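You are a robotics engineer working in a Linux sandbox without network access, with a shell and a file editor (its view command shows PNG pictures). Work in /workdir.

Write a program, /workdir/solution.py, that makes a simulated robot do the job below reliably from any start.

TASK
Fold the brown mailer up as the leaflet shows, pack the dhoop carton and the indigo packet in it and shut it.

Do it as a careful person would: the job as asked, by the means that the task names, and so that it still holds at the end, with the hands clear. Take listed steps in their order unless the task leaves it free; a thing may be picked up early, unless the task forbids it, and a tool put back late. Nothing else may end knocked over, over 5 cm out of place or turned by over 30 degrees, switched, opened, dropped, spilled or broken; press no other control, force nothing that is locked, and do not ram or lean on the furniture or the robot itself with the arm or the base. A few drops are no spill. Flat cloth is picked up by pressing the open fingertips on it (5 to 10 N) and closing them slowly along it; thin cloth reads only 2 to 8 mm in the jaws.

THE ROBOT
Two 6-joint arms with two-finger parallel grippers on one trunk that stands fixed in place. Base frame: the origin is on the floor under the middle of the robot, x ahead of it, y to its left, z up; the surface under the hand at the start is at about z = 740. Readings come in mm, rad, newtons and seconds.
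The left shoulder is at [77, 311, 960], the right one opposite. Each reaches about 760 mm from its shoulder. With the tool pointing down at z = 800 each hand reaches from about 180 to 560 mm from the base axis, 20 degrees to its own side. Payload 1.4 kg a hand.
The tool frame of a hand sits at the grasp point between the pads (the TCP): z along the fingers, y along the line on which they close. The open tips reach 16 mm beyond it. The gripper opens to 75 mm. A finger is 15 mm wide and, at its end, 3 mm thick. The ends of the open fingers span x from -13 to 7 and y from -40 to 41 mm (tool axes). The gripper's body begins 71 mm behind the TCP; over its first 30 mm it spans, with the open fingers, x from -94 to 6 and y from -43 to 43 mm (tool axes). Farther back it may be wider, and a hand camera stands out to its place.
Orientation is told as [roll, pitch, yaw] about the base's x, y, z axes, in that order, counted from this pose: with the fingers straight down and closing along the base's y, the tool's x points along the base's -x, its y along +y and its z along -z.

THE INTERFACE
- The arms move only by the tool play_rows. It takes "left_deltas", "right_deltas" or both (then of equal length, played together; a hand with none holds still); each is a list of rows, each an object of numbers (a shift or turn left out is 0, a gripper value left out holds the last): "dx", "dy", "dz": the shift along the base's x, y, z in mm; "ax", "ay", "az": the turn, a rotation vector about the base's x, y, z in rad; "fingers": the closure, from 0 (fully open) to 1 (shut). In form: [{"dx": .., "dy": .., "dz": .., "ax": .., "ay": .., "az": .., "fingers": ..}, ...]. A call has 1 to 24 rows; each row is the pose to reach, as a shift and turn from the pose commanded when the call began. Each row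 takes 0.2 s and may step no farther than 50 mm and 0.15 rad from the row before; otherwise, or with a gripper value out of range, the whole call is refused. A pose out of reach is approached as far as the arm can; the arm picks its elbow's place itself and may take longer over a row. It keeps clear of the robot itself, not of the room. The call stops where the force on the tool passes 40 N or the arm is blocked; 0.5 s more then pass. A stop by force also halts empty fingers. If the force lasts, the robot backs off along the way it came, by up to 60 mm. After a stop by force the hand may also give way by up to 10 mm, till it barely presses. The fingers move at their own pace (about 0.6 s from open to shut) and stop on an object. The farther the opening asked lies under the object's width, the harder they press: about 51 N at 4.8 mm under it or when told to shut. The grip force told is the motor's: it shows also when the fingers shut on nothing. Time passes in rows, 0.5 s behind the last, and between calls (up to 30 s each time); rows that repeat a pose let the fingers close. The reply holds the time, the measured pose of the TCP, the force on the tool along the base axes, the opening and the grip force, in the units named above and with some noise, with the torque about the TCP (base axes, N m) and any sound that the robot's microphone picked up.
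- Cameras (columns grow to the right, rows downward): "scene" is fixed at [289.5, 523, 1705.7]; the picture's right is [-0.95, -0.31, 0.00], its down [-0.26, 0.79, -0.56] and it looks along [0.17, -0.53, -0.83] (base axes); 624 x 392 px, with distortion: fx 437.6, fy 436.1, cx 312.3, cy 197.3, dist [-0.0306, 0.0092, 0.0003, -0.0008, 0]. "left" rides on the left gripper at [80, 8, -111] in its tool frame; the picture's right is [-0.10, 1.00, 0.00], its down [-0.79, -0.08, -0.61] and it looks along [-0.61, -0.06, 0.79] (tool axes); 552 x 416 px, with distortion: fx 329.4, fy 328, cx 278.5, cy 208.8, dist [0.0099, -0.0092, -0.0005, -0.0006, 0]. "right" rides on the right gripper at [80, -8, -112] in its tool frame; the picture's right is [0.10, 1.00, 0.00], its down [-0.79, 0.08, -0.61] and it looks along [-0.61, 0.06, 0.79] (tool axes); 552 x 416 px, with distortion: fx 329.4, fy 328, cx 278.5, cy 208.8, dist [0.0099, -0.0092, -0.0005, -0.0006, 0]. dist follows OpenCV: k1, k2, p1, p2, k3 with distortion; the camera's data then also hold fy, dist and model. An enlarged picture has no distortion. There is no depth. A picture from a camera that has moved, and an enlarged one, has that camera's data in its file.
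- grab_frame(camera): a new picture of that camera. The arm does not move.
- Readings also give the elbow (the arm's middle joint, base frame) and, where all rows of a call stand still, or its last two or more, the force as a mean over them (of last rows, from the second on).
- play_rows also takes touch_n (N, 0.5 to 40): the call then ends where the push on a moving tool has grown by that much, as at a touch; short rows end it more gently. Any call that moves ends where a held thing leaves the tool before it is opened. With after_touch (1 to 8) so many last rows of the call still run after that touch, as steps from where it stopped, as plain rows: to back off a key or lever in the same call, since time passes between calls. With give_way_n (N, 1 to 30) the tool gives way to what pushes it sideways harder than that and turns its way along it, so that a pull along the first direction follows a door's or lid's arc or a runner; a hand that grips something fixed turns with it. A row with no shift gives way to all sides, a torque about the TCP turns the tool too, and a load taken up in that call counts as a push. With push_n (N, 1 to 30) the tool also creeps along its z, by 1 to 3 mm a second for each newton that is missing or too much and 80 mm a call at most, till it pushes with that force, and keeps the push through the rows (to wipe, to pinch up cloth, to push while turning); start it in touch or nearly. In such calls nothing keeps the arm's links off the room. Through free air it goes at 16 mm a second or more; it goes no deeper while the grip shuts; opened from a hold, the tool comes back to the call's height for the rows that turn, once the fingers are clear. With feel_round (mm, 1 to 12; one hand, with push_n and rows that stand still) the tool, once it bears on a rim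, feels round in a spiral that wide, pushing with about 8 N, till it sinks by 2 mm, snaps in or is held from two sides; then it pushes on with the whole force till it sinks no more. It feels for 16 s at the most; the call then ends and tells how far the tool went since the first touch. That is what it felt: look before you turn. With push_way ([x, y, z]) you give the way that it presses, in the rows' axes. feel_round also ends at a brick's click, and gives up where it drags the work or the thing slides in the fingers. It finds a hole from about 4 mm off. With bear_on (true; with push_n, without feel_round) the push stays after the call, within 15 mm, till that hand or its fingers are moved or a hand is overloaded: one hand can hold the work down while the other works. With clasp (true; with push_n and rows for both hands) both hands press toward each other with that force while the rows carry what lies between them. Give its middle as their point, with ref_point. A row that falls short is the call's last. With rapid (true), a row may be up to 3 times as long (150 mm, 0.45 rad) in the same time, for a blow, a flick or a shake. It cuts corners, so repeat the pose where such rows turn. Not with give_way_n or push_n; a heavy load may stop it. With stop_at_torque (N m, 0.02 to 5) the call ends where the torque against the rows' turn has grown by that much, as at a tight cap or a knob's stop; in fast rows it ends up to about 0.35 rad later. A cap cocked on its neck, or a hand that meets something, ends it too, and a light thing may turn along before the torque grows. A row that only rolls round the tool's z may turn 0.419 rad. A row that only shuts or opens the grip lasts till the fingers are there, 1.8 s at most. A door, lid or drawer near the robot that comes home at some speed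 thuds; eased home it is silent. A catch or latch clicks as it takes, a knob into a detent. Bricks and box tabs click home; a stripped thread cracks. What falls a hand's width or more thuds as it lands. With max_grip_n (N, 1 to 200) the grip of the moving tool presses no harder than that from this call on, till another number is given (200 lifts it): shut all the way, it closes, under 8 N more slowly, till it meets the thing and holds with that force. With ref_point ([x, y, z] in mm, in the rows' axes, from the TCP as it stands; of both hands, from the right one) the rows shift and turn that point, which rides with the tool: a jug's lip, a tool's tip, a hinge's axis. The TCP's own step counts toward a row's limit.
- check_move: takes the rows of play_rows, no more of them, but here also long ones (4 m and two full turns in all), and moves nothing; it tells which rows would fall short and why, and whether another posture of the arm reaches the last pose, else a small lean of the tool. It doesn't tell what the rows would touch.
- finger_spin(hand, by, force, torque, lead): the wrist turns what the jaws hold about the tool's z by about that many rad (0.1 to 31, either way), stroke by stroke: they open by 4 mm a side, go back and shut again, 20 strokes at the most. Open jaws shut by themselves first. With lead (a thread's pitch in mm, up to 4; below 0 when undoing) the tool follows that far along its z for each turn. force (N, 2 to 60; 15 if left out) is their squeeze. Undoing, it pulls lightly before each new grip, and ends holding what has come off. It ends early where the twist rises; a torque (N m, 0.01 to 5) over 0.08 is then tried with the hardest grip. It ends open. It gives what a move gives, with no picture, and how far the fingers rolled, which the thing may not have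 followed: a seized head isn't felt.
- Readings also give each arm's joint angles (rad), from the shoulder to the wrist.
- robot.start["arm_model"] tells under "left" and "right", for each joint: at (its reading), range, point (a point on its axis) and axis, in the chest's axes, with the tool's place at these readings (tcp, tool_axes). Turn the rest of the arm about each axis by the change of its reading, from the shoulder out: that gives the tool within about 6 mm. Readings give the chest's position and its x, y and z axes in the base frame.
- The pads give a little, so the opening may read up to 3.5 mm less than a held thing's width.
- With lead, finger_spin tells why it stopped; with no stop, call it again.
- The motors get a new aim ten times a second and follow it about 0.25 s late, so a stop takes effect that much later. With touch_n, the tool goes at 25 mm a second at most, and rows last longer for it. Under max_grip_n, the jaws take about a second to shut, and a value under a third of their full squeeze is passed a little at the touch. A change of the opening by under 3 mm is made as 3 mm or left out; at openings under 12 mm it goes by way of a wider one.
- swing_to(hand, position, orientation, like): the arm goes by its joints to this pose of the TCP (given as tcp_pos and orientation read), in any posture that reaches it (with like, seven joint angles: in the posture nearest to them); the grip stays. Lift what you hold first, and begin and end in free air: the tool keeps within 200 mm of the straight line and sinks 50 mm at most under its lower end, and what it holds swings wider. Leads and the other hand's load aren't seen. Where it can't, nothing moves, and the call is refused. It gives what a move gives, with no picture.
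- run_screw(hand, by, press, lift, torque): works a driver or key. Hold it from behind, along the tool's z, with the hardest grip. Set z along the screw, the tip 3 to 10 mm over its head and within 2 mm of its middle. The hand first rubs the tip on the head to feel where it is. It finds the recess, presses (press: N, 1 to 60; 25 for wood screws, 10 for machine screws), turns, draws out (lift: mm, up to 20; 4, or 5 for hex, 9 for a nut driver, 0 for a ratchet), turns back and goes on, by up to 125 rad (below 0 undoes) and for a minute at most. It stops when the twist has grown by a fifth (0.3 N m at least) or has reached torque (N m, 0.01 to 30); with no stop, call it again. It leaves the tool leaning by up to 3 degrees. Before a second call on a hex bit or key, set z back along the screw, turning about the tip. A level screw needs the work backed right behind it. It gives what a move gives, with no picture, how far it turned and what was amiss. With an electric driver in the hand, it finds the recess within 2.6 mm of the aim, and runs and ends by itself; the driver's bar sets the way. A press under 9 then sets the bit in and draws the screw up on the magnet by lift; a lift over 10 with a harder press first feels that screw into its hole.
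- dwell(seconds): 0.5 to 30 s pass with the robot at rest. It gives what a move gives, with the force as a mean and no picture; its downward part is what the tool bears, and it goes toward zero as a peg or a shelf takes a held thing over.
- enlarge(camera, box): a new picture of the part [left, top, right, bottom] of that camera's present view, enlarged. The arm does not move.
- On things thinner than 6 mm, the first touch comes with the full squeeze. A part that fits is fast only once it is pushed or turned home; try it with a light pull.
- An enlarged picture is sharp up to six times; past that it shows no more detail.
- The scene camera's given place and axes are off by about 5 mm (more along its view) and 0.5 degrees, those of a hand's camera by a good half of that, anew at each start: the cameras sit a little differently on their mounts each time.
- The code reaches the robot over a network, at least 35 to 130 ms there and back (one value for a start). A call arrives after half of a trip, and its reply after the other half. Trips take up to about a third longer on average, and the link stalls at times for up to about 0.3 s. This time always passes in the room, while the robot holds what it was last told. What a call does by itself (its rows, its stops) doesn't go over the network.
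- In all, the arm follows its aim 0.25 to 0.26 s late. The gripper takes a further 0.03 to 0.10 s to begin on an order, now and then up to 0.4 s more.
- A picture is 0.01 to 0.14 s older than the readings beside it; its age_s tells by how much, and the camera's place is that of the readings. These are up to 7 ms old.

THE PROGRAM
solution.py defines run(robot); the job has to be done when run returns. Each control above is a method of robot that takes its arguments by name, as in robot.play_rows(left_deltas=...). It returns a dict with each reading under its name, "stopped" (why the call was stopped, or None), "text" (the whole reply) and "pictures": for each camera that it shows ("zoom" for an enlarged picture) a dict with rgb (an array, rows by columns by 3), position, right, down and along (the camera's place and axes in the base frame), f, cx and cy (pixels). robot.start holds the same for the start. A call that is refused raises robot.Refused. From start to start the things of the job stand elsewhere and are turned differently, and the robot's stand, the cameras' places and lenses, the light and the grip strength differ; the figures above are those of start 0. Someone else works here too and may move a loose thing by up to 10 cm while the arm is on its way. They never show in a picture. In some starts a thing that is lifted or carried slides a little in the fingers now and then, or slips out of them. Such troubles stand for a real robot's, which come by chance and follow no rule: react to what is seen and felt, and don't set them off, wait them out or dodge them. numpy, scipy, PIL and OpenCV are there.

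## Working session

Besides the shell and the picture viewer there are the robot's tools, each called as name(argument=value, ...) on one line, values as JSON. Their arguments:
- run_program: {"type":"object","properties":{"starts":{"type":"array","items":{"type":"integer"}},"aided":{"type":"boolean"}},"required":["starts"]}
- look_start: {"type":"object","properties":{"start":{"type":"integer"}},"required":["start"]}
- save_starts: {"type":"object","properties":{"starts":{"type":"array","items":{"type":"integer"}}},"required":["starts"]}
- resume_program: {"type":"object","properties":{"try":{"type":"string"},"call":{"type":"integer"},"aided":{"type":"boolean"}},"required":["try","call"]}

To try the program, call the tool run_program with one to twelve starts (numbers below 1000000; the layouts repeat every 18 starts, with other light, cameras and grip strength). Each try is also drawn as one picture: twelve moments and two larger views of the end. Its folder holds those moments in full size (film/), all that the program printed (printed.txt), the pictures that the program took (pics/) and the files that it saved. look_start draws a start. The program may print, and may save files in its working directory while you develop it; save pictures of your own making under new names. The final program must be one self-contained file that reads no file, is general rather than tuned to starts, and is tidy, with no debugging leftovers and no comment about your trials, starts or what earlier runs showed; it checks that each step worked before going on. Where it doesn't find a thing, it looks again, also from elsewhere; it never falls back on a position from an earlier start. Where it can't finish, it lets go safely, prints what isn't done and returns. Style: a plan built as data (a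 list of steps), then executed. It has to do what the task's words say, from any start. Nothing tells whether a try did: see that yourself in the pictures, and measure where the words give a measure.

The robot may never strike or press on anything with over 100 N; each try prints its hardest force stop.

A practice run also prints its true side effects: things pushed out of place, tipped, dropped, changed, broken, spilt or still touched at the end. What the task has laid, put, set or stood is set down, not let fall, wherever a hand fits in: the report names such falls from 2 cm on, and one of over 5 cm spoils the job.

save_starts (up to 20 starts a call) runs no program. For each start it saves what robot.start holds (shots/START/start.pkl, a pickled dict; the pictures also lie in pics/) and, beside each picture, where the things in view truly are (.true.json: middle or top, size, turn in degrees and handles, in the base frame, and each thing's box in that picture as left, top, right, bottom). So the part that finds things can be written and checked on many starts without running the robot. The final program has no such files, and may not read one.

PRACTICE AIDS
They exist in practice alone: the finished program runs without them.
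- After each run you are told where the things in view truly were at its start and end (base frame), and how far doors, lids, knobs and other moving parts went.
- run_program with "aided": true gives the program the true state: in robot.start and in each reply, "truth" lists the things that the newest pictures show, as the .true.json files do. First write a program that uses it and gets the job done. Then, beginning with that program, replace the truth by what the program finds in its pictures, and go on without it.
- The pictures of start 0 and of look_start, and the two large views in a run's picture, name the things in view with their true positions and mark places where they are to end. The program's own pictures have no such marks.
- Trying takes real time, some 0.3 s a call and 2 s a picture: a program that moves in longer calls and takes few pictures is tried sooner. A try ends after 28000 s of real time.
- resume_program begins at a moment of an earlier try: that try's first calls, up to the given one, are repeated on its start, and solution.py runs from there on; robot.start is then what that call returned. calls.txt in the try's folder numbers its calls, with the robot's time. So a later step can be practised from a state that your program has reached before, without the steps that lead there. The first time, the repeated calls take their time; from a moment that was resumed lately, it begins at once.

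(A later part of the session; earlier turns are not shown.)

run_program(starts=[5,0,9,16,11,3], aided=true)

```text
start 5: the program ran to its end; ended at 643 s after 317 calls; force stops 0; side effects: none; picture: runs/062_start5/film.png
truly, at the start (base frame, mm): brown mailer middle [393.0, 37.0, 741.0], turned -84.0 degrees; dhoop carton middle [391.0, 367.0, 749.0], turned 173.0 degrees; brown mailer inside top [397.0, 37.0, 743.0], turned -84.0 degrees; indigo packet middle [427.0, -303.0, 751.0], turned -109.0 degrees; brown mailer left wall top middle [376.0, 198.0, 741.0], turned to 0.0 degrees (shut 90.0, open 0.0); brown mailer left inner wall middle [373.0, 233.0, 741.0], turned to 0.0 degrees (shut 90.0, open 0.0); brown mailer left outer wall middle [380.0, 162.0, 741.0], turned to -0.0 degrees (shut 90.0, open 0.0); brown mailer left front ear middle [294.0, 142.0, 741.0], turned to -0.0 degrees (shut 90.0, open 0.0); brown mailer right front ear middle [317.0, -86.0, 741.0], turned to -0.0 degrees (shut 90.0, open 0.0); brown mailer left back ear middle [468.0, 160.0, 741.0], turned to 0.0 degrees (shut 90.0, open 0.0); brown mailer front wall middle [304.0, 28.0, 741.0], turned to 0.0 degrees (shut 90.0, open 0.0); brown mailer right outer wall middle [406.0, -88.0, 741.0], turned to -0.0 degrees (shut 90.0, open 0.0); brown mailer right wall top middle [409.0, -124.0, 741.0], turned to 0.0 degrees (shut 90.0, open 0.0); brown mailer right inner wall middle [413.0, -159.0, 741.0], turned to 0.0 degrees (shut 90.0, open 0.0); brown mailer back wall middle [481.0, 46.0, 741.0], turned to -0.0 degrees (shut 90.0, open 0.0); brown mailer left lid wing middle [558.0, 161.0, 741.0], turned to 0.0 degrees (shut 90.0, open 0.0)
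truly, at the end (base frame, mm): brown mailer middle [398.0, -4.0, 741.0], turned -74.0 degrees; dhoop carton middle [391.0, 367.0, 749.0], turned 173.0 degrees; brown mailer inside top [401.0, -3.0, 743.0], turned -74.0 degrees; indigo packet middle [487.0, -363.0, 751.0], turned -108.0 degrees; brown mailer left wall top middle [353.0, 149.0, 759.0], turned to 32.1 degrees (shut 90.0, open 0.0); brown mailer left inner wall middle [354.0, 145.0, 793.0], turned to 55.5 degrees (shut 90.0, open 0.0); brown mailer left outer wall middle [363.0, 116.0, 749.0], turned to 13.6 degrees (shut 90.0, open 0.0); brown mailer left front ear middle [337.0, 77.0, 775.0], turned to 80.0 degrees (shut 90.0, open 0.0); brown mailer left back ear middle [420.0, 108.0, 780.0], turned to 64.5 degrees (shut 90.0, open 0.0); brown mailer right front ear middle [389.0, -102.0, 775.0], turned to 85.7 degrees (shut 90.0, open 0.0); brown mailer front wall middle [340.0, -21.0, 773.0], turned to 83.0 degrees (shut 90.0, open 0.0); brown mailer left lid wing middle [504.0, 137.0, 816.0], turned to -1.3 degrees (shut 90.0, open 0.0); brown mailer right back ear middle [475.0, -84.0, 780.0], turned to 70.1 degrees (shut 90.0, open 0.0); brown mailer right outer wall middle [433.0, -125.0, 742.0], turned to 0.7 degrees (shut 90.0, open 0.0); brown mailer right inner wall middle [451.0, -187.0, 761.0], turned to 34.2 degrees (shut 90.0, open 0.0); brown mailer right wall top middle [443.0, -159.0, 742.0], turned to 0.4 degrees (shut 90.0, open 0.0)
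truly, parts that move: brown mailer left wall top turns from 90 (shut) to 0 (open) degrees: 0 at the start, -0.1 to 70.7 on the way, 32.1 at the end; brown mailer left inner wall turns from 90 (shut) to 0 (open) degrees: 0 at the start, 0 to 114.6 on the way, 55.5 at the end; brown mailer left outer wall turns from 90 (shut) to 0 (open) degrees: -0 at the start, -6.3 to 90.4 on the way, 13.6 at the end; brown mailer left front ear turns from 90 (shut) to 0 (open) degrees: -0 at the start, -6.5 to 144.9 on the way, 80 at the end; brown mailer right front ear turns from 90 (shut) to 0 (open) degrees: -0 at the start, -6.5 to 145.4 on the way, 85.7 at the end; brown mailer left back ear turns from 90 (shut) to 0 (open) degrees: 0 at the start, -17.6 to 145.3 on the way, 64.5 at the end; brown mailer front wall turns from 90 (shut) to 0 (open) degrees: 0 at the start, -1.5 to 139.2 on the way, 83 at the end; brown mailer right outer wall turns from 90 (shut) to 0 (open) degrees: -0 at the start, -6.4 to 6.7 on the way, 0.7 at the end

start 0: the program ran to its end; ended at 743 s after 378 calls; force stops 0; side effects: none; picture: runs/062_start0/film.png
truly, at the start (base frame, mm): brown mailer middle [413.0, -31.0, 741.0], turned -110.0 degrees; dhoop carton middle [397.0, 266.0, 749.0], turned -153.0 degrees; brown mailer inside top [417.0, -32.0, 743.0], turned -110.0 degrees; indigo packet middle [637.0, -256.0, 751.0], turned -96.0 degrees; brown mailer right inner wall middle [345.0, -216.0, 741.0], turned to 0.0 degrees (shut 90.0, open 0.0); brown mailer right wall top middle [358.0, -183.0, 741.0], turned to 0.0 degrees (shut 90.0, open 0.0); yellow t-shirt middle [494.0, -860.0, 742.0], its own corners (two of the hem, then the upper outer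 ends) [[289.0, -1011.0, 742.0], [290.0, -710.0, 743.0], [596.0, -630.0, 743.0], [596.0, -1091.0, 743.0]], the middle of its top edge [674.0, -860.0, 742.0], 100% lying open; brown mailer left front ear middle [370.0, 107.0, 741.0], turned to -0.0 degrees (shut 90.0, open 0.0); brown mailer left inner wall middle [480.0, 154.0, 741.0], turned to 0.0 degrees (shut 90.0, open 0.0); brown mailer right outer wall middle [370.0, -149.0, 741.0], turned to -0.0 degrees (shut 90.0, open 0.0); brown mailer right back ear middle [456.0, -169.0, 741.0], turned to 0.0 degrees (shut 90.0, open 0.0)
truly, at the end (base frame, mm): brown mailer middle [392.0, -8.0, 741.0], turned -85.0 degrees; dhoop carton middle [391.0, -3.0, 752.0], turned 95.0 degrees; brown mailer inside top [396.0, -7.0, 743.0], turned -85.0 degrees; indigo packet middle [555.0, -318.0, 751.0], turned -96.0 degrees; brown mailer left wall top middle [384.0, 82.0, 807.0], turned to 80.6 degrees (shut 90.0, open 0.0); brown mailer right wall top middle [399.0, -98.0, 807.0], turned to 89.0 degrees (shut 90.0, open 0.0); brown mailer left lid wing middle [477.0, 106.0, 848.0], turned to -1.3 degrees (shut 90.0, open 0.0); brown mailer right lid wing middle [495.0, -105.0, 848.0], turned to -1.0 degrees (shut 90.0, open 0.0); brown mailer left inner wall middle [384.0, 78.0, 776.0], turned to 98.6 degrees (shut 90.0, open 0.0); brown mailer left front ear middle [352.0, 79.0, 773.0], turned to 89.5 degrees (shut 90.0, open 0.0); brown mailer left outer wall middle [384.0, 85.0, 774.0], turned to 89.6 degrees (shut 90.0, open 0.0); brown mailer right front ear middle [368.0, -100.0, 773.0], turned to 89.5 degrees (shut 90.0, open 0.0); brown mailer right inner wall middle [399.0, -94.0, 775.0], turned to 90.4 degrees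 (shut 90.0, open 0.0); brown mailer right outer wall middle [400.0, -101.0, 774.0], turned to 89.6 degrees (shut 90.0, open 0.0); brown mailer left back ear middle [416.0, 85.0, 773.0], turned to 89.5 degrees (shut 90.0, open 0.0); brown mailer lid middle [485.0, 0.0, 848.0], turned to -40.2 degrees (shut 90.0, open 0.0)
truly, parts that move: brown mailer right inner wall turns from 90 (shut) to 0 (open) degrees: 0 at the start, 0 to 109.2 on the way, 90.4 at the end; brown mailer right wall top turns from 90 (shut) to 0 (open) degrees: 0 at the start, -0.9 to 90.5 on the way, 89 at the end; brown mailer left front ear turns from 90 (shut) to 0 (open) degrees: -0 at the start, -6.8 to 144.2 on the way, 89.5 at the end; brown mailer left inner wall turns from 90 (shut) to 0 (open) degrees: 0 at the start, 0 to 106.8 on the way, 98.6 at the end; brown mailer right outer wall turns from 90 (shut) to 0 (open) degrees: -0 at the start, -5.1 to 90.4 on the way, 89.6 at the end; brown mailer right back ear turns from 90 (shut) to 0 (open) degrees: 0 at the start, -8.9 to 145.1 on the way, 89.5 at the end; brown mailer left outer wall turns from 90 (shut) to 0 (open) degrees: -0 at the start, -5.2 to 90.7 on the way, 89.6 at the end; brown mailer front wall turns from 90 (shut) to 0 (open) degrees: 0 at the start, -1 to 139.7 on the way, 89.2 at the end

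start 9: the program ran to its end; ended at 239 s after 172 calls; force stops 0; side effects: none; picture: runs/062_start9/film.png
truly, at the start (base frame, mm): brown mailer middle [350.0, 30.0, 741.0], turned -109.0 degrees; dhoop carton middle [233.0, 365.0, 749.0], turned 153.0 degrees; brown mailer inside top [354.0, 29.0, 743.0], turned -109.0 degrees; indigo packet middle [222.0, -254.0, 751.0], turned 40.0 degrees; brown mailer right front ear middle [229.0, -50.0, 741.0], turned to -0.0 degrees (shut 90.0, open 0.0); brown mailer right outer wall middle [308.0, -89.0, 741.0], turned to -0.0 degrees (shut 90.0, open 0.0); brown mailer right wall top middle [297.0, -123.0, 741.0], turned to 0.0 degrees (shut 90.0, open 0.0); brown mailer front wall middle [266.0, 59.0, 741.0], turned to 0.0 degrees (shut 90.0, open 0.0); brown mailer right inner wall middle [285.0, -156.0, 741.0], turned to 0.0 degrees (shut 90.0, open 0.0); brown mailer right back ear middle [395.0, -107.0, 741.0], turned to 0.0 degrees (shut 90.0, open 0.0); brown mailer back wall middle [434.0, 1.0, 741.0], turned to -0.0 degrees (shut 90.0, open 0.0); brown mailer left front ear middle [305.0, 168.0, 741.0], turned to -0.0 degrees (shut 90.0, open 0.0); brown mailer left outer wall middle [391.0, 149.0, 741.0], turned to -0.0 degrees (shut 90.0, open 0.0); brown mailer left wall top middle [403.0, 183.0, 741.0], turned to 0.0 degrees (shut 90.0, open 0.0); brown mailer right lid wing middle [482.0, -128.0, 741.0], turned to 0.0 degrees (shut 90.0, open 0.0); brown mailer left inner wall middle [415.0, 216.0, 741.0], turned to 0.0 degrees (shut 90.0, open 0.0)
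truly, at the end (base frame, mm): brown mailer middle [350.0, 30.0, 741.0], turned -109.0 degrees; dhoop carton middle [233.0, 365.0, 749.0], turned 153.0 degrees; brown mailer inside top [354.0, 29.0, 743.0], turned -109.0 degrees; indigo packet middle [222.0, -254.0, 751.0], turned 40.0 degrees; brown mailer right inner wall middle [285.0, -156.0, 741.0], turned to 0.0 degrees (shut 90.0, open 0.0); brown mailer right wall top middle [297.0, -123.0, 741.0], turned to 0.0 degrees (shut 90.0, open 0.0); brown mailer right outer wall middle [308.0, -89.0, 741.0], turned to -0.0 degrees (shut 90.0, open 0.0); brown mailer right front ear middle [229.0, -50.0, 741.0], turned to -0.0 degrees (shut 90.0, open 0.0); brown mailer right back ear middle [395.0, -107.0, 741.0], turned to 0.0 degrees (shut 90.0, open 0.0); brown mailer left inner wall middle [415.0, 216.0, 741.0], turned to 0.0 degrees (shut 90.0, open 0.0); brown mailer left wall top middle [403.0, 183.0, 741.0], turned to 0.0 degrees (shut 90.0, open 0.0); brown mailer left front ear middle [305.0, 168.0, 741.0], turned to -0.0 degrees (shut 90.0, open 0.0); brown mailer front wall middle [266.0, 59.0, 741.0], turned to 0.0 degrees (shut 90.0, open 0.0); brown mailer right lid wing middle [482.0, -128.0, 741.0], turned to 0.0 degrees (shut 90.0, open 0.0); brown mailer left outer wall middle [391.0, 149.0, 741.0], turned to -0.0 degrees (shut 90.0, open 0.0); brown mailer back wall middle [434.0, 1.0, 741.0], turned to -0.0 degrees (shut 90.0, open 0.0)
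truly, parts that move: brown mailer right front ear turns from 90 (shut) to 0 (open) degrees: -0 at the start, -0 to -0 on the way, -0 at the end; brown mailer right outer wall turns from 90 (shut) to 0 (open) degrees: -0 at the start, -0 to -0 on the way, -0 at the end; brown mailer right wall top turns from 90 (shut) to 0 (open) degrees: 0 at the start, 0 to 0 on the way, 0 at the end; brown mailer front wall turns from 90 (shut) to 0 (open) degrees: 0 at the start, 0 to 0 on the way, 0 at the end; brown mailer right inner wall turns from 90 (shut) to 0 (open) degrees: 0 at the start, 0 to 0 on the way, 0 at the end; brown mailer right back ear turns from 90 (shut) to 0 (open) degrees: 0 at the start, 0 to 0 on the way, 0 at the end; brown mailer back wall turns from 90 (shut) to 0 (open) degrees: -0 at the start, -0 to -0 on the way, -0 at the end; brown mailer left front ear turns from 90 (shut) to 0 (open) degrees: -0 at the start, -0 to -0 on the way, -0 at the end

start 16: the program ran to its end; ended at 208 s after 138 calls; force stops 0; side effects: none; picture: runs/062_start16/film.png
truly, at the start (base frame, mm): brown mailer middle [361.0, -9.0, 741.0], turned -59.0 degrees; dhoop carton middle [348.0, 294.0, 749.0], turned -9.0 degrees; brown mailer inside top [364.0, -7.0, 743.0], turned -59.0 degrees; indigo packet middle [407.0, -253.0, 751.0], turned -74.0 degrees; brown mailer left outer wall middle [296.0, 99.0, 741.0], turned to -0.0 degrees (shut 90.0, open 0.0); brown mailer left wall top middle [277.0, 130.0, 741.0], turned to 0.0 degrees (shut 90.0, open 0.0); brown mailer left back ear middle [377.0, 135.0, 741.0], turned to 0.0 degrees (shut 90.0, open 0.0); brown mailer left inner wall middle [259.0, 160.0, 741.0], turned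 to 0.0 degrees (shut 90.0, open 0.0); brown mailer left front ear middle [227.0, 44.0, 741.0], turned to -0.0 degrees (shut 90.0, open 0.0); brown mailer back wall middle [437.0, 37.0, 741.0], turned to -0.0 degrees (shut 90.0, open 0.0); brown mailer left lid wing middle [458.0, 173.0, 741.0], turned to 0.0 degrees (shut 90.0, open 0.0); brown mailer front wall middle [285.0, -55.0, 741.0], turned to 0.0 degrees (shut 90.0, open 0.0); brown mailer lid middle [512.0, 82.0, 741.0], turned to -0.0 degrees (shut 90.0, open 0.0); brown mailer right back ear middle [496.0, -62.0, 741.0], turned to 0.0 degrees (shut 90.0, open 0.0); brown mailer right outer wall middle [426.0, -117.0, 741.0], turned to -0.0 degrees (shut 90.0, open 0.0); brown mailer right front ear middle [345.0, -153.0, 741.0], turned to -0.0 degrees (shut 90.0, open 0.0)
truly, at the end (base frame, mm): brown mailer middle [334.0, 101.0, 742.0], turned -72.0 degrees; dhoop carton middle [388.0, 357.0, 749.0], turned -9.0 degrees; brown mailer inside top [338.0, 102.0, 743.0], turned -72.0 degrees; indigo packet middle [497.0, -332.0, 751.0], turned -74.0 degrees; brown mailer right front ear middle [286.0, -35.0, 742.0], turned to 0.0 degrees (shut 90.0, open 0.0); brown mailer left outer wall middle [296.0, 221.0, 742.0], turned to 0.0 degrees (shut 90.0, open 0.0); brown mailer right outer wall middle [373.0, -19.0, 742.0], turned to 0.7 degrees (shut 90.0, open 0.0); brown mailer right wall top middle [383.0, -53.0, 742.0], turned to 0.5 degrees (shut 90.0, open 0.0); brown mailer left wall top middle [285.0, 255.0, 742.0], turned to -0.0 degrees (shut 90.0, open 0.0); brown mailer right inner wall middle [394.0, -87.0, 743.0], turned to 0.3 degrees (shut 90.0, open 0.0); brown mailer left front ear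 middle [216.0, 184.0, 742.0], turned to 0.0 degrees (shut 90.0, open 0.0); brown mailer left back ear middle [383.0, 237.0, 742.0], turned to 0.0 degrees (shut 90.0, open 0.0); brown mailer front wall middle [250.0, 74.0, 742.0], turned to -0.0 degrees (shut 90.0, open 0.0); brown mailer back wall middle [419.0, 128.0, 742.0], turned to -0.0 degrees (shut 90.0, open 0.0); brown mailer left inner wall middle [274.0, 289.0, 742.0], turned to 0.0 degrees (shut 90.0, open 0.0); brown mailer right back ear middle [453.0, 18.0, 742.0], turned to 0.0 degrees (shut 90.0, open 0.0)
truly, parts that move: brown mailer left outer wall turns from 90 (shut) to 0 (open) degrees: -0 at the start, -0 to 0.1 on the way, 0 at the end; brown mailer left wall top turns from 90 (shut) to 0 (open) degrees: 0 at the start, 0 to 0 on the way, -0 at the end; brown mailer left back ear turns from 90 (shut) to 0 (open) degrees: 0 at the start, 0 to 0 on the way, 0 at the end; brown mailer left inner wall turns from 90 (shut) to 0 (open) degrees: 0 at the start, 0 to 0.1 on the way, 0 at the end; brown mailer left front ear turns from 90 (shut) to 0 (open) degrees: -0 at the start, -0 to -0 on the way, 0 at the end; brown mailer back wall turns from 90 (shut) to 0 (open) degrees: -0 at the start, -0 to -0 on the way, -0 at the end; brown mailer left lid wing turns from 90 (shut) to 0 (open) degrees: 0 at the start, 0 to 0 on the way, 0 at the end; brown mailer front wall turns from 90 (shut) to 0 (open) degrees: 0 at the start, 0 to 0 on the way, -0 at the end

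start 11: the program ran to its end; ended at 169 s after 117 calls; force stops 0; side effects: none; picture: runs/062_start11/film.png
truly, at the start (base frame, mm): brown mailer middle [275.0, -99.0, 741.0], turned -75.0 degrees; dhoop carton middle [391.0, 204.0, 749.0], turned -109.0 degrees; brown mailer inside top [278.0, -98.0, 743.0], turned -75.0 degrees; indigo packet middle [533.0, -332.0, 751.0], turned 0.0 degrees; brown mailer right inner wall middle [327.0, -289.0, 741.0], turned to 0.0 degrees (shut 90.0, open 0.0); brown mailer right wall top middle [317.0, -255.0, 741.0], turned to 0.0 degrees (shut 90.0, open 0.0); brown mailer right outer wall middle [308.0, -221.0, 741.0], turned to -0.0 degrees (shut 90.0, open 0.0); brown mailer right back ear middle [389.0, -187.0, 741.0], turned to 0.0 degrees (shut 90.0, open 0.0); brown mailer left outer wall middle [241.0, 22.0, 741.0], turned to -0.0 degrees (shut 90.0, open 0.0); brown mailer left wall top middle [232.0, 57.0, 741.0], turned to 0.0 degrees (shut 90.0, open 0.0); brown mailer left back ear middle [329.0, 35.0, 741.0], turned to 0.0 degrees (shut 90.0, open 0.0); brown mailer left inner wall middle [222.0, 91.0, 741.0], turned to 0.0 degrees (shut 90.0, open 0.0); brown mailer right front ear middle [220.0, -233.0, 741.0], turned to -0.0 degrees (shut 90.0, open 0.0); brown mailer left front ear middle [160.0, -11.0, 741.0], turned to -0.0 degrees (shut 90.0, open 0.0); brown mailer right lid wing middle [473.0, -155.0, 741.0], turned to 0.0 degrees (shut 90.0, open 0.0); brown mailer left lid wing middle [417.0, 50.0, 741.0], turned to 0.0 degrees (shut 90.0, open 0.0)
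truly, at the end (base frame, mm): brown mailer middle [263.0, -31.0, 742.0], turned -83.0 degrees; dhoop carton middle [465.0, 179.0, 749.0], turned -108.0 degrees; brown mailer inside top [267.0, -30.0, 743.0], turned -83.0 degrees; indigo packet middle [533.0, -332.0, 751.0], turned 0.0 degrees; brown mailer right outer wall middle [280.0, -156.0, 742.0], turned to 0.5 degrees (shut 90.0, open 0.0); brown mailer right front ear middle [191.0, -156.0, 742.0], turned to 0.0 degrees (shut 90.0, open 0.0); brown mailer left outer wall middle [247.0, 94.0, 742.0], turned to 0.0 degrees (shut 90.0, open 0.0); brown mailer right wall top middle [284.0, -191.0, 742.0], turned to 0.5 degrees (shut 90.0, open 0.0); brown mailer left front ear middle [161.0, 72.0, 742.0], turned to 0.0 degrees (shut 90.0, open 0.0); brown mailer right inner wall middle [289.0, -226.0, 743.0], turned to 0.3 degrees (shut 90.0, open 0.0); brown mailer left wall top middle [242.0, 130.0, 742.0], turned to 0.0 degrees (shut 90.0, open 0.0); brown mailer front wall middle [175.0, -42.0, 742.0], turned to -0.0 degrees (shut 90.0, open 0.0); brown mailer left back ear middle [335.0, 95.0, 742.0], turned to 0.0 degrees (shut 90.0, open 0.0); brown mailer left inner wall middle [238.0, 165.0, 742.0], turned to 0.1 degrees (shut 90.0, open 0.0); brown mailer right back ear middle [365.0, -133.0, 742.0], turned to 0.0 degrees (shut 90.0, open 0.0); brown mailer back wall middle [352.0, -19.0, 742.0], turned to -0.0 degrees (shut 90.0, open 0.0)
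truly, parts that move: brown mailer right inner wall turns from 90 (shut) to 0 (open) degrees: 0 at the start, 0 to 0.3 on the way, 0.3 at the end; brown mailer right wall top turns from 90 (shut) to 0 (open) degrees: 0 at the start, 0 to 0.5 on the way, 0.5 at the end; brown mailer right outer wall turns from 90 (shut) to 0 (open) degrees: -0 at the start, -0 to 0.7 on the way, 0.5 at the end; brown mailer right back ear turns from 90 (shut) to 0 (open) degrees: 0 at the start, 0 to 0 on the way, 0 at the end; brown mailer left outer wall turns from 90 (shut) to 0 (open) degrees: -0 at the start, -0 to 0.1 on the way, 0 at the end; brown mailer left wall top turns from 90 (shut) to 0 (open) degrees: 0 at the start, -0.1 to 0 on the way, 0 at the end; brown mailer left back ear turns from 90 (shut) to 0 (open) degrees: 0 at the start, 0 to 0 on the way, 0 at the end; brown mailer left inner wall turns from 90 (shut) to 0 (open) degrees: 0 at the start, 0 to 0.1 on the way, 0.1 at the end

start 3: the program ran to its end; ended at 258 s after 174 calls; force stops 0; side effects: none; picture: runs/062_start3/film.png
truly, at the start (base frame, mm): brown mailer middle [452.0, 93.0, 741.0], turned -66.0 degrees; dhoop carton middle [499.0, 363.0, 749.0], turned -39.0 degrees; brown mailer inside top [455.0, 94.0, 743.0], turned -66.0 degrees; indigo packet middle [536.0, -344.0, 751.0], turned -102.0 degrees; brown mailer left inner wall middle [371.0, 273.0, 741.0], turned to 0.0 degrees (shut 90.0, open 0.0); brown mailer left wall top middle [386.0, 241.0, 741.0], turned to 0.0 degrees (shut 90.0, open 0.0); brown mailer left outer wall middle [400.0, 208.0, 741.0], turned to -0.0 degrees (shut 90.0, open 0.0); brown mailer left back ear middle [485.0, 234.0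, 741.0], turned to 0.0 degrees (shut 90.0, open 0.0); brown mailer left front ear middle [325.0, 162.0, 741.0], turned to -0.0 degrees (shut 90.0, open 0.0); brown mailer left lid wing middle [570.0, 262.0, 741.0], turned to 0.0 degrees (shut 90.0, open 0.0)
truly, at the end (base frame, mm): brown mailer middle [452.0, 93.0, 741.0], turned -66.0 degrees; dhoop carton middle [499.0, 363.0, 749.0], turned -39.0 degrees; brown mailer inside top [455.0, 94.0, 743.0], turned -66.0 degrees; indigo packet middle [536.0, -344.0, 751.0], turned -102.0 degrees; brown mailer left inner wall middle [371.0, 273.0, 741.0], turned to 0.0 degrees (shut 90.0, open 0.0); brown mailer left wall top middle [386.0, 241.0, 741.0], turned to 0.0 degrees (shut 90.0, open 0.0); brown mailer left outer wall middle [400.0, 208.0, 741.0], turned to -0.0 degrees (shut 90.0, open 0.0); brown mailer right front ear middle [418.0, -48.0, 741.0], turned to -0.0 degrees (shut 90.0, open 0.0); brown mailer left back ear middle [485.0, 234.0, 741.0], turned to 0.0 degrees (shut 90.0, open 0.0); brown mailer left front ear middle [325.0, 162.0, 741.0], turned to -0.0 degrees (shut 90.0, open 0.0); brown mailer front wall middle [371.0, 57.0, 741.0], turned to 0.0 degrees (shut 90.0, open 0.0); brown mailer left lid wing middle [570.0, 262.0, 741.0], turned to 0.0 degrees (shut 90.0, open 0.0); brown mailer right wall top middle [517.0, -55.0, 741.0], turned to 0.0 degrees (shut 90.0, open 0.0); brown mailer right outer wall middle [503.0, -22.0, 741.0], turned to -0.0 degrees (shut 90.0, open 0.0); brown mailer right inner wall middle [532.0, -87.0, 741.0], turned to 0.0 degrees (shut 90.0, open 0.0); brown mailer back wall middle [533.0, 129.0, 741.0], turned to -0.0 degrees (shut 90.0, open 0.0)
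truly, parts that move: brown mailer left inner wall turns from 90 (shut) to 0 (open) degrees: 0 at the start, 0 to 0 on the way, 0 at the end; brown mailer left wall top turns from 90 (shut) to 0 (open) degrees: 0 at the start, 0 to 0 on the way, 0 at the end; brown mailer left outer wall turns from 90 (shut) to 0 (open) degrees: -0 at the start, -0 to -0 on the way, -0 at the end; brown mailer left back ear turns from 90 (shut) to 0 (open) degrees: 0 at the start, 0 to 0 on the way, 0 at the end; brown mailer left front ear turns from 90 (shut) to 0 (open) degrees: -0 at the start, -0 to -0 on the way, -0 at the end; brown mailer left lid wing turns from 90 (shut) to 0 (open) degrees: 0 at the start, 0 to 0 on the way, 0 at the end; brown mailer front wall turns from 90 (shut) to 0 (open) degrees: 0 at the start, 0 to 0 on the way, 0 at the end; brown mailer back wall turns from 90 (shut) to 0 (open) degrees: -0 at the start, -0 to -0 on the way, -0 at the end
```

```bash
cd /workdir; for s in 9 3 16 11; do W=150 ./lg 062_start$s "    mv|cal |item.*none" | head -32; done
```

```text
### runs/062_start9
== find the blank call 0 t=0 real 0
== see that the dhoop carton is out of the way call 38 t=68 real 78
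 item 54 find_item/find_in_view dhoop 162,-1491 y92 true [233.0, 365.0, 749.0] y153.0 t0
!! see that the dhoop carton is out of the way: the dhoop carton is not to be seen
 look 85 take_stock q0.96 n346 err[-4.1 2.1 0.5] 350,30,-0 y-19.3 p-0 r0 li=0(+4)
!! see that the dhoop carton is out of the way: the dhoop carton is not to be seen
 look 132 take_stock q0.96 n339 err[-4.1 2.0 0.4] 350,30,-0 y-19.3 p-0 r-0 li=0(+6)
!! see that the dhoop carton is out of the way: the dhoop carton is not to be seen
!! Not done: see that the dhoop carton is out of the way; see that the indigo packet is out of the way; raise the side flaps; bring the blank to the w
end real 282
### runs/062_start3
== find the blank call 0 t=0 real 0
== see that the dhoop carton is out of the way call 40 t=75 real 85
!! see that the dhoop carton is out of the way: the dhoop carton is not to be seen
 look 87 take_stock q0.96 n339 err[-13.3 7.9 0.8] 452,93,-0 y24.1 p-0 r-0 ri=0(+3)
!! see that the dhoop carton is out of the way: the dhoop carton is not to be seen
 look 134 take_stock q0.95 n341 err[-13.3 7.9 0.8] 452,93,-0 y24.1 p0 r-0 ri=0(+4)
!! see that the dhoop carton is out of the way: the dhoop carton is not to be seen
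!! Not done: see that the dhoop carton is out of the way; see that the indigo packet is out of the way; raise the side flaps; bring the blank to the w
end real 296
### runs/062_start16
== find the blank call 0 t=0 real 0
== see that the dhoop carton is out of the way call 38 t=67 real 76
 item 44 find_item/find_in_view dhoop 350,294 y170 true [348.0, 294.0, 749.0] y-9.0 t0
 item 52 pick_up/find_in_view dhoop 350,293 y170 true [348.0, 294.0, 749.0] y-9.0 t0
 item 63 find_item/find_in_view dhoop 390,356 y171 true [388.0, 357.0, 749.0] y-9.0 t0
== see that the indigo packet is out of the way call 63 t=104 real 119
 item 65 find_item/find_in_view indig 404,-257 y106 true [407.0, -253.0, 751.0] y-74.0 t0
 item 73 pick_up/find_in_view indig 404,-255 y107 true [407.0, -253.0, 751.0] y-74.0 t0
 item 85 find_item/find_in_view indig 493,-337 y106 true [497.0, -332.0, 751.0] y-74.0 t0
== raise the side flaps call 85 t=137 real 159
 look 88 raise_side_flaps q0.96 n326 err[0.5 -2.0 -0.4] 361,-9,-0 y31.1 p0 r-0 
 look 91 raise_side_flaps q0.95 n241 err[0.2 -3.2 -0.4] 361,-9,-0 y31.1 p-0 r0 
 look 98 raise_side_flaps q0.96 n340 err[0.3 -2.6 -0.3] 351,26,0 y26.2 p0 r0 ri=0(+3)
!! raise the side flaps: it did not work
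 look 105 take_stock q0.96 n314 err[1.0 -1.1 -0.2] 351,26,0 y26.2 p0 r0 ri=0(+4)
 look 108 raise_side_flaps q0.96 n315 err[1.0 -1.2 -0.2] 351,26,0 y26.2 p0 r0 ri=0(+5)
 look 111 raise_side_flaps q0.96 n240 err[-0.2 -3.0 -0.3] 351,26,0 y26.2 p0 r0 
 look 118 raise_side_flaps q0.94 n342 err[0.2 -2.5 -0.2] 343,66,0 y21.2 p-0 r0 lt=-0(-6) li=0(+8) rt=0(-6) ri=0(+10)
!! raise the side flaps: it did not work
 look 125 take_stock q0.95 n318 err[0.8 -0.5 -0.1] 343,66,0 y21.2 p-0 r0 lt=-0(-5) li=0(+8) rt=0(-6) ri=0(+9)
 look 128 raise_side_flaps q0.95 n316 err[0.6 -0.7 -0.1] 343,66,0 y21.2 p-0 r0 lt=-0(-5) li=0(+8) rt=0(-5) ri=0(+9)
 look 131 raise_side_flaps q0.96 n243 err[0.0 -2.4 -0.2] 343,66,0 y21.2 p-0 r0 lt=-0(-6) li=0(+5) rt=0(-6) ri=0(+6)
 look 138 raise_side_flaps q0.94 n334 err[0.5 -2.1 -0.2] 334,101,0 y17.6 p-0 r0 lt=-0(-10) li=0(+11) rt=0(-9) ri=0(+13)
!! raise the side flaps: it did not work
!! Not done: raise the side flaps; bring the blank to the work place; crease the back wall; fold up the front wall; fold up the back wall; fold in the
end real 257
### runs/062_start11
== find the blank call 0 t=0 real 0
== see that the dhoop carton is out of the way call 38 t=62 real 71
 item 40 find_item/find_in_view dhoop 389,202 y-110 true [391.0, 204.0, 749.0] y-109.0 t0
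 item 50 find_item/find_in_view dhoop 390,200 y70 true [391.0, 204.0, 749.0] y-109.0 t0
 item 62 find_item/find_in_view dhoop 464,174 y70 true [465.0, 179.0, 749.0] y-108.0 t0
== see that the indigo packet is out of the way call 62 t=102 real 116
 item 64 find_item/find_in_view indig 521,-345 y179 true [533.0, -332.0, 751.0] y0.0 t0
== raise the side flaps call 64 t=104 real 119
 look 67 raise_side_flaps q0.95 n377 err[-9.4 -4.2 -1.5] 274,-99,-0 y15.2 p0 r-0 
 look 70 raise_side_flaps q0.90 n233 err[-9.4 -4.2 -1.5] 274,-99,-0 y15.2 p0 r-0 
 look 77 raise_side_flaps q0.95 n370 err[-8.9 -5.0 -1.8] 270,-73,0 y11.9 p-0 r0 ri=0(+3)
!! raise the side flaps: it did not work
 look 84 take_stock q0.95 n348 err[-8.2 -4.1 -1.6] 270,-73,0 y11.9 p-0 r0 rfe=0(+3) ri=0(+5)
 look 87 raise_side_flaps q0.96 n352 err[-8.1 -3.8 -1.6] 270,-73,0 y11.9 p-0 r0 rfe=0(+3) ri=0(+5)
 look 90 raise_side_flaps q0.95 n248 err[-8.8 -4.5 -1.8] 270,-73,0 y11.9 p0 r0 rfe=0(+3) ri=0(+3)
 look 97 raise_side_flaps q0.93 n372 err[-8.4 -5.2 -1.7] 265,-53,0 y9.7 p-0 r0 lt=-0(-6) li=-0(+7) rt=0(-6) ri=0(+8)
!! raise the side flaps: it did not work
 look 104 take_stock q0.93 n347 err[-7.2 -4.3 -1.6] 265,-53,0 y9.7 p-0 r0 lt=-0(-4) li=-0(+4) rt=0(-5) ri=0(+7)
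 look 107 raise_side_flaps q0.93 n344 err[-7.2 -4.3 -1.6] 265,-53,0 y9.7 p-0 r0 lt=-0(-4) li=-0(+4) rt=0(-5) ri=0(+6)
 look 110 raise_side_flaps q0.94 n243 err[-8.2 -4.4 -1.7] 265,-53,0 y9.7 p-0 r0 lt=-0(-3) li=-0(+3) rt=0(-4) ri=0(+5)
 look 117 raise_side_flaps q0.92 n354 err[-7.4 -5.3 -1.6] 263,-31,0 y7.5 p0 r0 lt=0(-7) li=0(+8) rt=0(-8) ri=0(+10)
!! raise the side flaps: it did not work
!! Not done: raise the side flaps; bring the blank to the work place; crease the back wall; fold up the front wall; fold up the back wall; fold in the
end real 211
```

```bash
cd /workdir; for s in 16 11 5; do grep "mv.*raise_side" runs/062_start$s/log.txt | head -7 | cut -c1-170; echo; done; for s in 5 0; do W=210 ./lg 062_start$s "    mv|cal |item.*none" | sed 's/err\[[^]]*\]//' | tail -n +4; done
```

```text
    mv 86 raise_side_flaps l [22, 100, 195] e [1, 2, 0] F [-2, 0, -1] w75.0 g0 r [-72, -55, 192] e [-1, 1, -3] F [2, 0, 0] w75.0 g0
    mv 89 raise_side_flaps l [2, 203, 91] e [1, -1, 1] F [2, -2, 0] w75.0 g0 r [-3, -201, 93] e [-2, 2, 3] F [-1, 0, 0] w75.0 g0
    mv 92 raise_side_flaps l [2, 204, 19] e [0, 0, 2] F [-1, 1, 3] w75.0 g0 r [-1, -203, 21] e [0, 1, 3] F [4, 1, 2] w75.0 g0
    mv 93 raise_side_flaps l [4, 185, 11] e [-40, 28, -15] F [-5, 7, 2] w75.0 g0 r [-4, -188, 10] e [43, -42, 4] F [3, -10, 5] w75.0 g0
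    mv 94 raise_side_flaps l [14, 135, 78] e [1, 1, 1] F [0, 0, 1] w75.0 g0 r [-17, -118, 66] e [-1, 0, -2] F [1, 0, 0] w75.0 g0
    mv 95 raise_side_flaps l [0, 207, 120] e [-2, 0, -2] F [-2, 0, -2] w75.0 g0 r [-3, -207, 118] e [0, -1, -5] F [1, -1, 0] w75.0 g0
    mv 96 raise_side_flaps l [21, 99, 194] e [1, 1, -1] F [-1, 1, -2] w75.0 g0 r [-72, -57, 193] e [0, -2, -1] F [2, 0, 0] w75.0 g0

    mv 65 raise_side_flaps l [-9, 101, 196] e [-1, 4, 1] F [-2, 0, 0] w75.0 g0 r [-51, -79, 194] e [2, -2, 0] F [1, -1, 0] w75.0 g0
    mv 68 raise_side_flaps l [-1, 203, 89] e [-2, -1, 0] F [0, -1, -1] w75.0 g0 r [-3, -203, 90] e [-3, 0, 0] F [-2, 0, 0] w75.0 g0
    mv 71 raise_side_flaps l [2, 203, 20] e [0, 0, 2] F [-1, 0, 4] w75.0 g0 r [2, -203, 21] e [2, 1, 4] F [0, 1, 2] w75.0 g0
    mv 72 raise_side_flaps l [3, 185, 11] e [-31, 39, -17] F [-2, 9, 4] w75.0 g0 r [3, -190, 10] e [27, -40, -5] F [1, -8, 4] w75.0 g0
    mv 73 raise_side_flaps l [13, 136, 77] e [0, 0, 0] F [1, -1, 0] w75.0 g0 r [-4, -128, 78] e [-1, -2, -1] F [0, 0, -1] w75.0 g0
    mv 74 raise_side_flaps l [2, 206, 122] e [0, 0, -1] F [0, 1, -2] w75.0 g0 r [1, -206, 121] e [1, 0, -2] F [4, -1, -2] w75.0 g0
    mv 75 raise_side_flaps l [-8, 98, 194] e [1, 1, -1] F [-1, 1, 0] w75.0 g0 r [-49, -79, 193] e [3, -1, -2] F [2, -1, 0] w75.0 g0

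    mv 66 raise_side_flaps l [-18, 96, 196] e [2, 2, 2] F [-2, 0, -1] w75.0 g0 r [-41, -85, 196] e [1, -1, 1] F [-2, 0, 0] w75.0 g0
    mv 69 raise_side_flaps l [1, 203, 88] e [1, -1, -2] F [2, 0, 0] w75.0 g0 r [0, -203, 92] e [0, 0, 2] F [-1, 0, 0] w75.0 g0
    mv 72 raise_side_flaps l [2, 203, 22] e [2, -1, 5] F [0, -1, 2] w75.0 g0 r [0, -204, 23] e [0, 0, 5] F [1, 1, 2] w75.0 g0
    mv 73 raise_side_flaps l [-2, 183, 11] e [-5, 35, -8] F [-1, 8, 3] w75.0 g0 r [-2, -192, 9] e [7, -49, -7] F [0, -10, 3] w75.0 g0
    mv 74 raise_side_flaps l [-5, 143, 81] e [-1, 12, 6] F [3, 6, 6] w75.0 g0 r [-7, -161, 70] e [4, -31, 1] F [1, -8, 8] w75.0 g0
    mv 75 raise_side_flaps l [1, 206, 120] e [1, 1, -3] F [4, 2, 0] w75.0 g0 r [1, -205, 120] e [1, 0, -3] F [0, 0, -2] w75.0 g0
    mv 76 raise_side_flaps l [-20, 98, 195] e [0, 4, 0] F [-2, 0, 0] w75.0 g0 r [-42, -87, 192] e [1, -3, -2] F [0, 0, -2] w75.0 g0

 item 42 find_item/find_in_view dhoop 926,285 y-180 true [391.0, 367.0, 749.0] y173.0 t0
 item 44 find_item/find_in_view dhoop 384,373 y175 true [391.0, 367.0, 749.0] y173.0 t0
== see that the indigo packet is out of the way call 44 t=77 real 85
 item 46 find_item/find_in_view indig 432,-299 y73 true [427.0, -303.0, 751.0] y-109.0 t0
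 item 54 pick_up/find_in_view indig 432,-299 y73 true [427.0, -303.0, 751.0] y-109.0 t0
 item 65 find_item/find_in_view indig 494,-360 y74 true [487.0, -363.0, 751.0] y-108.0 t0
== raise the side flaps call 65 t=108 real 120
 look 68 raise_side_flaps q0.95 n344  393,37,-0 y5.9 p-0 r0 
 look 71 raise_side_flaps q0.94 n280  393,37,-0 y5.8 p-0 r-0 
 look 78 raise_side_flaps q0.90 n335  392,28,0 y6.4 p0 r0 li=36 ri=25
== bring the blank to the work place call 78 t=124 real 146
 look 87 bring_to_place q0.89 n327  354,4,0 y-1.6 p-0 r0 li=36(+6) ri=29(+6)
== crease the back wall call 87 t=139 real 173
== fold up the front wall call 93 t=162 real 226
 look 107 fold_front_wall q0.73 n281  356,-1,0 y-1.9 p-0 r0 F=83 B=28 li=36(+4) rt=6(-6) ri=59(+8)
== fold up the back wall call 107 t=201 real 321
 look 123 fold_back_wall q0.85 n595  391,1,-0 y1.8 p0 r-0 F=82 L=-34 lbe=-6 li=35(+6) rbe=-6 ri=35
== fold in the left back ear call 123 t=245 real 406
 look 129 fold_ear q0.80 n462  390,3,-0 y2.2 p-0 r-0 F=82 B=77 L=-35 lbe=-6 rbe=-6 rt=5(-5) ri=60(+7)
 look 140 fold_ear q0.79 n465  391,3,-0 y1.9 p-0 r-0 F=82 B=79 L=-37(+4) lbe=87(+3) rbe=-6 rt=5(-5) ri=60(+7)
== fold in the left front ear call 140 t=287 real 486
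 look 151 fold_ear q0.82 n534  391,4,-0 y1.9 p0 r-0 F=83 B=79 L=-37(+4) lfe=86 lbe=87 rbe=-6 rt=5(-5) ri=59(+8)
== fold in the right back ear call 151 t=320 real 557
 look 159 fold_ear q0.89 n645  391,4,-0 y1.9 p0 r-0 F=83 B=79 L=-37(+4) lfe=86 lbe=87 lt=2 li=62(+4) rbe=-6
 look 170 fold_ear q0.89 n663  392,4,-0 y2.2 p-0 r-0 F=83 B=79 L=-37(+4) lfe=86 lbe=87 lt=3(-3) li=62(+5) rbe=86(+3)
== fold in the right front ear call 170 t=365 real 655
 look 181 fold_ear q0.87 n645  391,3,0 y1.9 p0 r-0 F=83 B=79 L=-37(+4) lfe=86 lbe=87 lt=4(-4) li=62(-3) rfe=87 rbe=86(+3)
== fold the left side wall call 181 t=398 real 726
 look 184 fold_side q0.86 n638  391,3,-0 y1.9 p0 r-0 F=83 B=79 L=-37(+4) lfe=86 lbe=87 lt=4(-4) li=62(-3) rfe=87(+3) rbe=86(+3)
 look 192 clamp_ears/draw_ears_down q0.63 n261  390,3,-0 y1.9 p0 r-0 F=87 B=84 lfe=86(-3) lbe=87 lt=4(-4) li=61(-3) rfe=83(+4) rbe=83(+3) ri=35(+6)
 look 201 fold_side/raise_outer_wall q0.81 n351  391,2,0 y1.6 p0 r0 F=87 B=84 L=-37(+5) li=36(-3) rfe=84 rbe=84(+3) ri=35(+4)
 look 217 fold_side/roll_inner_wall q0.76 n187  390,3,1 y1.5 p0 r1 F=87 B=84 lfe=90(-7) lbe=90 lo=90 lt=71(-6) li=109(+6) rfe=84 rbe=84 ri=35(+6)
 look 234 fold_side/draw_ears_down q0.77 n123  386,2,1 y0.5 p-0 r1 F=91 B=82(+5) lfe=90(-4) lbe=90 lo=90 lt=65 li=112(+3) rfe=88(-4) rbe=88(-5) ri=35(+4)
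  >> 255 fold_side/draw_ears_down stopped in row 4 (right hand): the held thing left the tool; the commanded pose is now the measured one
 look 262 fold_side/draw_ears_down q0.81 n119  382,4,2 y-0.1 p-0 r1 F=91 B=91 lfe=90 lbe=90 lo=90 lt=63 li=112(+4) rfe=90(-7) rbe=90(-7) ri=35
!! fold the left side wall: the tabs did not click home
 look 286 take_stock q0.75 n691  372,9,-1 y3.9 p-0 r0 F=83 B=79 L=-38 lfe=86(+7) lbe=87(+20) lw=-1(-5) lo=52 lt=40(+22) li=68(+47) rfe=87 rbe=86 rw=-0(-4)
 look 292 fold_side q0.56 n360  385,-16,14 y5.2 p1 r6 F=80(-7) B=68(-6) L=-39 lfe=70(+18) lbe=70(+36) lw=-1(-5) lo=27(+22) lt=32(-32) li=53(+7) rfe=86(-12) rbe=86 ro=1(-5)
 look 305 clamp_ears/draw_ears_down FAILED  378,-13,10 y3.3 p1 r6 F=81(-8) B=65(-3) lfe=71(+17) lbe=70(+36) lo=32(+17) lt=32(-32) li=49(+11) rfe=86(-11) rbe=78(+7) ro=6(-10) ri=35(-4)
!! fold the left side wall: the mailer is not to be made out
  >> 310 take_stock/let_go left hand out of reach, approached as far as the arm can: row 1 (row 1: the arm would meet the other arm; short by 19.0 mm and 0.0 rad)
 look 314 take_stock q0.55 n329  398,-4,-0 y16.2 p-0 r0 F=83(-5) B=60 lfe=80(+15) lbe=64(+11) lw=-1(-8) lo=14(+12) lt=32(-25) li=56(+14) rfe=86(-3) rbe=70(+17) ro=1(+4) ri=34(-4)
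!! fold the left side wall: the left hand holds 0.0 mm
!! Not done: fold the left side wall; fold the right side wall; pack the dhoop carton; pack the indigo packet; fold the wings; shut the lid
end real 1263
 item 40 find_item/find_in_view dhoop 407,255 y25 true [397.0, 266.0, 749.0] y-153.0 t0
 item 48 pick_up/find_in_view dhoop 409,255 y25 true [397.0, 266.0, 749.0] y-153.0 t0
 item 59 find_item/find_in_view dhoop 537,309 y26 true [525.0, 323.0, 749.0] y-153.0 t0
== see that the indigo packet is out of the way call 59 t=103 real 115
 item 61 find_item/find_in_view indig 632,-277 y83 true [637.0, -256.0, 751.0] y-96.0 t0
 item 69 pick_up/find_in_view indig 637,-276 y83 true [637.0, -256.0, 751.0] y-96.0 t0
 item 82 find_item/find_in_view indig 553,-337 y82 true [555.0, -318.0, 751.0] y-96.0 t0
== raise the side flaps call 82 t=145 real 166
 look 85 raise_side_flaps q0.94 n326  413,-31,-0 y-19.9 p-0 r-0 
 look 88 raise_side_flaps q0.93 n273  413,-31,-0 y-20.0 p-0 r0 
 look 95 raise_side_flaps q0.94 n319  411,-31,0 y-20.6 p0 r-0 li=21 ri=23(+3)
== bring the blank to the work place call 95 t=165 real 195
 look 104 bring_to_place q0.84 n309  359,-18,0 y1.2 p-0 r-0 li=29(+4) ri=29(+6)
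== crease the back wall call 104 t=181 real 228
== fold up the front wall call 110 t=204 real 276
  >> 113 fold_front_wall/let_flaps_go left hand out of reach, approached as far as the arm can: row 3 (row 3: joint 4 at its end (1 is at the shoulder); short by 8.0 mm and 0.0 rad)
 look 124 fold_front_wall q0.74 n266  351,-14,0 y1.7 p0 r0 F=83 B=30 li=35 rt=6(-6) ri=60(+9)
== fold up the back wall call 124 t=242 real 363
 look 140 fold_back_wall q0.88 n626  386,-8,-0 y3.4 p-0 r0 F=82 L=-35 lbe=-9 li=35(+7) rbe=-9 ri=35
== fold in the left back ear call 140 t=286 real 438
 look 146 fold_ear q0.79 n447  386,-8,-0 y3.5 p-0 r0 F=82 B=78 L=-36 lbe=-9 rbe=-9 rt=5(-5) ri=60(+8)
 look 157 fold_ear q0.80 n461  387,-7,-0 y3.4 p0 r0 F=82 B=80 L=-38 lbe=87 rbe=-9 rt=6(-6) ri=59(+8)
== fold in the left front ear call 157 t=329 real 523
 look 168 fold_ear q0.83 n515  388,-7,-0 y3.3 p-0 r0 F=83 B=80 L=-38 lfe=86 lbe=87 rbe=-9 rt=6(-6) ri=59(+8)
== fold in the right back ear call 168 t=362 real 593
 look 176 fold_ear q0.87 n621  387,-6,-0 y3.3 p0 r0 F=83 B=80 L=-38 lfe=86 lbe=87 lt=4(-4) li=60(+4) rbe=-9
 look 187 fold_ear q0.84 n512  389,-7,0 y3.5 p-0 r-0 F=83(-3) B=80 L=-39(+3) lfe=86(-3) lbe=87 lt=5(-5) li=59(+5) rbe=87(-3)
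== fold in the right front ear call 187 t=408 real 693
 look 198 fold_ear q0.87 n600  389,-8,-0 y3.6 p0 r0 F=83 B=80 L=-39(+3) lfe=86 lbe=87 lt=6(-6) li=59(+8) rfe=86 rbe=87(+3)
== fold the left side wall call 198 t=441 real 763
 look 201 fold_side q0.88 n665  389,-8,-0 y3.6 p0 r0 F=83 B=80 L=-39(+4) lfe=86 lbe=87 lt=6(-6) li=59(+8) rfe=86 rbe=87(+3)
 look 209 clamp_ears/draw_ears_down q0.72 n272  389,-8,-0 y3.6 p0 r-0 F=86 B=83(+4) lfe=86 lbe=87 lt=6(-6) li=59(+6) rfe=85 rbe=85 ri=35(+3)
 look 218 fold_side/raise_outer_wall q0.87 n449  388,-8,-0 y4.0 p0 r0 F=86 B=83 L=-39(+6) li=35(-3) rfe=86(-5) rbe=86 ri=35(+3)
 look 234 fold_side/roll_inner_wall q0.83 n204  387,-7,1 y4.0 p0 r1 F=86 B=83 lfe=90 lbe=90 lo=90 lt=73(-9) li=107(+8) rfe=86(-5) rbe=86(-4) ri=35(+4)
  >> 237 fold_side/press_tabs_home heard: click, click
 look 248 fold_side q0.86 n782  387,-6,-0 y3.9 p-0 r0 F=87 L=-39 lfe=90(-3) lbe=90 lo=90 lt=82(+5) li=97(-6) rfe=85 rbe=85
== fold the right side wall call 248 t=525 real 960
 look 262 fold_side/raise_outer_wall q0.90 n449  386,-2,-0 y3.5 p0 r0 F=88 B=88 L=-39 lfe=90(-4) lbe=90 lo=90 lt=82(+5) li=98(-7) ri=34
 look 278 fold_side/roll_inner_wall q0.90 n271  386,-4,0 y3.4 p-0 r-0 F=87 B=87 lfe=90(-4) lbe=90 lo=90 lt=82 li=98(-8) rfe=90(-5) rbe=90 ro=90(+7) rt=72(-12) ri=108
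  >> 283 fold_side/press_tabs_home heard: click, click
 look 294 fold_side q0.88 n685  386,-5,-0 y3.5 p0 r-0 L=-39(-3) lfe=90(-4) lbe=90 lo=90 lt=81(+3) li=98(-4) rfe=90(-3) ro=90 rt=90 ri=90
== pack the dhoop carton call 294 t=608 real 1115
 item 296 find_item/find_in_view dhoop 537,309 y26 true [525.0, 323.0, 749.0] y-153.0 t0
 item 298 pick_up/find_in_view dhoop 540,307 y25 true [525.0, 323.0, 749.0] y-153.0 t0
 look 317 pack q0.90 n699  386,-4,0 y3.5 p0 r0 L=-39 lfe=90(-4) lbe=90 lo=90 lt=81(+3) li=98(-3) rfe=90(-3) ro=90 rt=90 ri=90
!! pack the dhoop carton: it did not work
 look 324 take_stock q0.87 n685  386,-4,0 y3.5 p0 r0 L=-39 lfe=90(-4) lbe=90 lw=-1(-3) lo=90 lt=81(+3) li=98(-4) rfe=90 ro=90 rt=90 ri=90
 item 326 find_item/find_in_view dhoop 395,-16 y93 true [387.0, -3.0, 752.0] y94.0 t0
 item 328 pick_up/find_in_view dhoop 392,-17 y92 true [387.0, -3.0, 752.0] y94.0 t0
 look 347 pack q0.89 n666  390,-6,-0 y4.0 p0 r-0 L=-40 lfe=90(-4) lbe=90 lw=-1(-3) lo=90 lt=81(+3) li=98(-4) rfe=90 ro=90 rt=89 ri=90
!! pack the dhoop carton: it did not work
 look 354 take_stock q0.88 n685  390,-6,-0 y4.0 p0 r-0 L=-40 lfe=90(-4) lbe=90 lw=-1 lo=90 lt=81(+4) li=98(-5) rfe=90(+7) ro=90 rt=89(+4) ri=90(-5)
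 item 356 find_item/find_in_view dhoop 396,-15 y92 true [387.0, -1.0, 752.0] y94.0 t0
 item 358 pick_up/find_in_view dhoop 392,-15 y93 true [387.0, -1.0, 752.0] y94.0 t0
 look 378 pack q0.86 n690  392,-8,0 y4.8 p0 r-0 L=-40 lfe=90(-4) lbe=90 lw=-1 lo=90 lt=81(+4) li=99(-4) rfe=90(+8) ro=90 rt=89 ri=90(-3)
!! pack the dhoop carton: it did not work
!! Not done: pack the dhoop carton; pack the indigo packet; fold the wings; shut the lid
end real 1268
```

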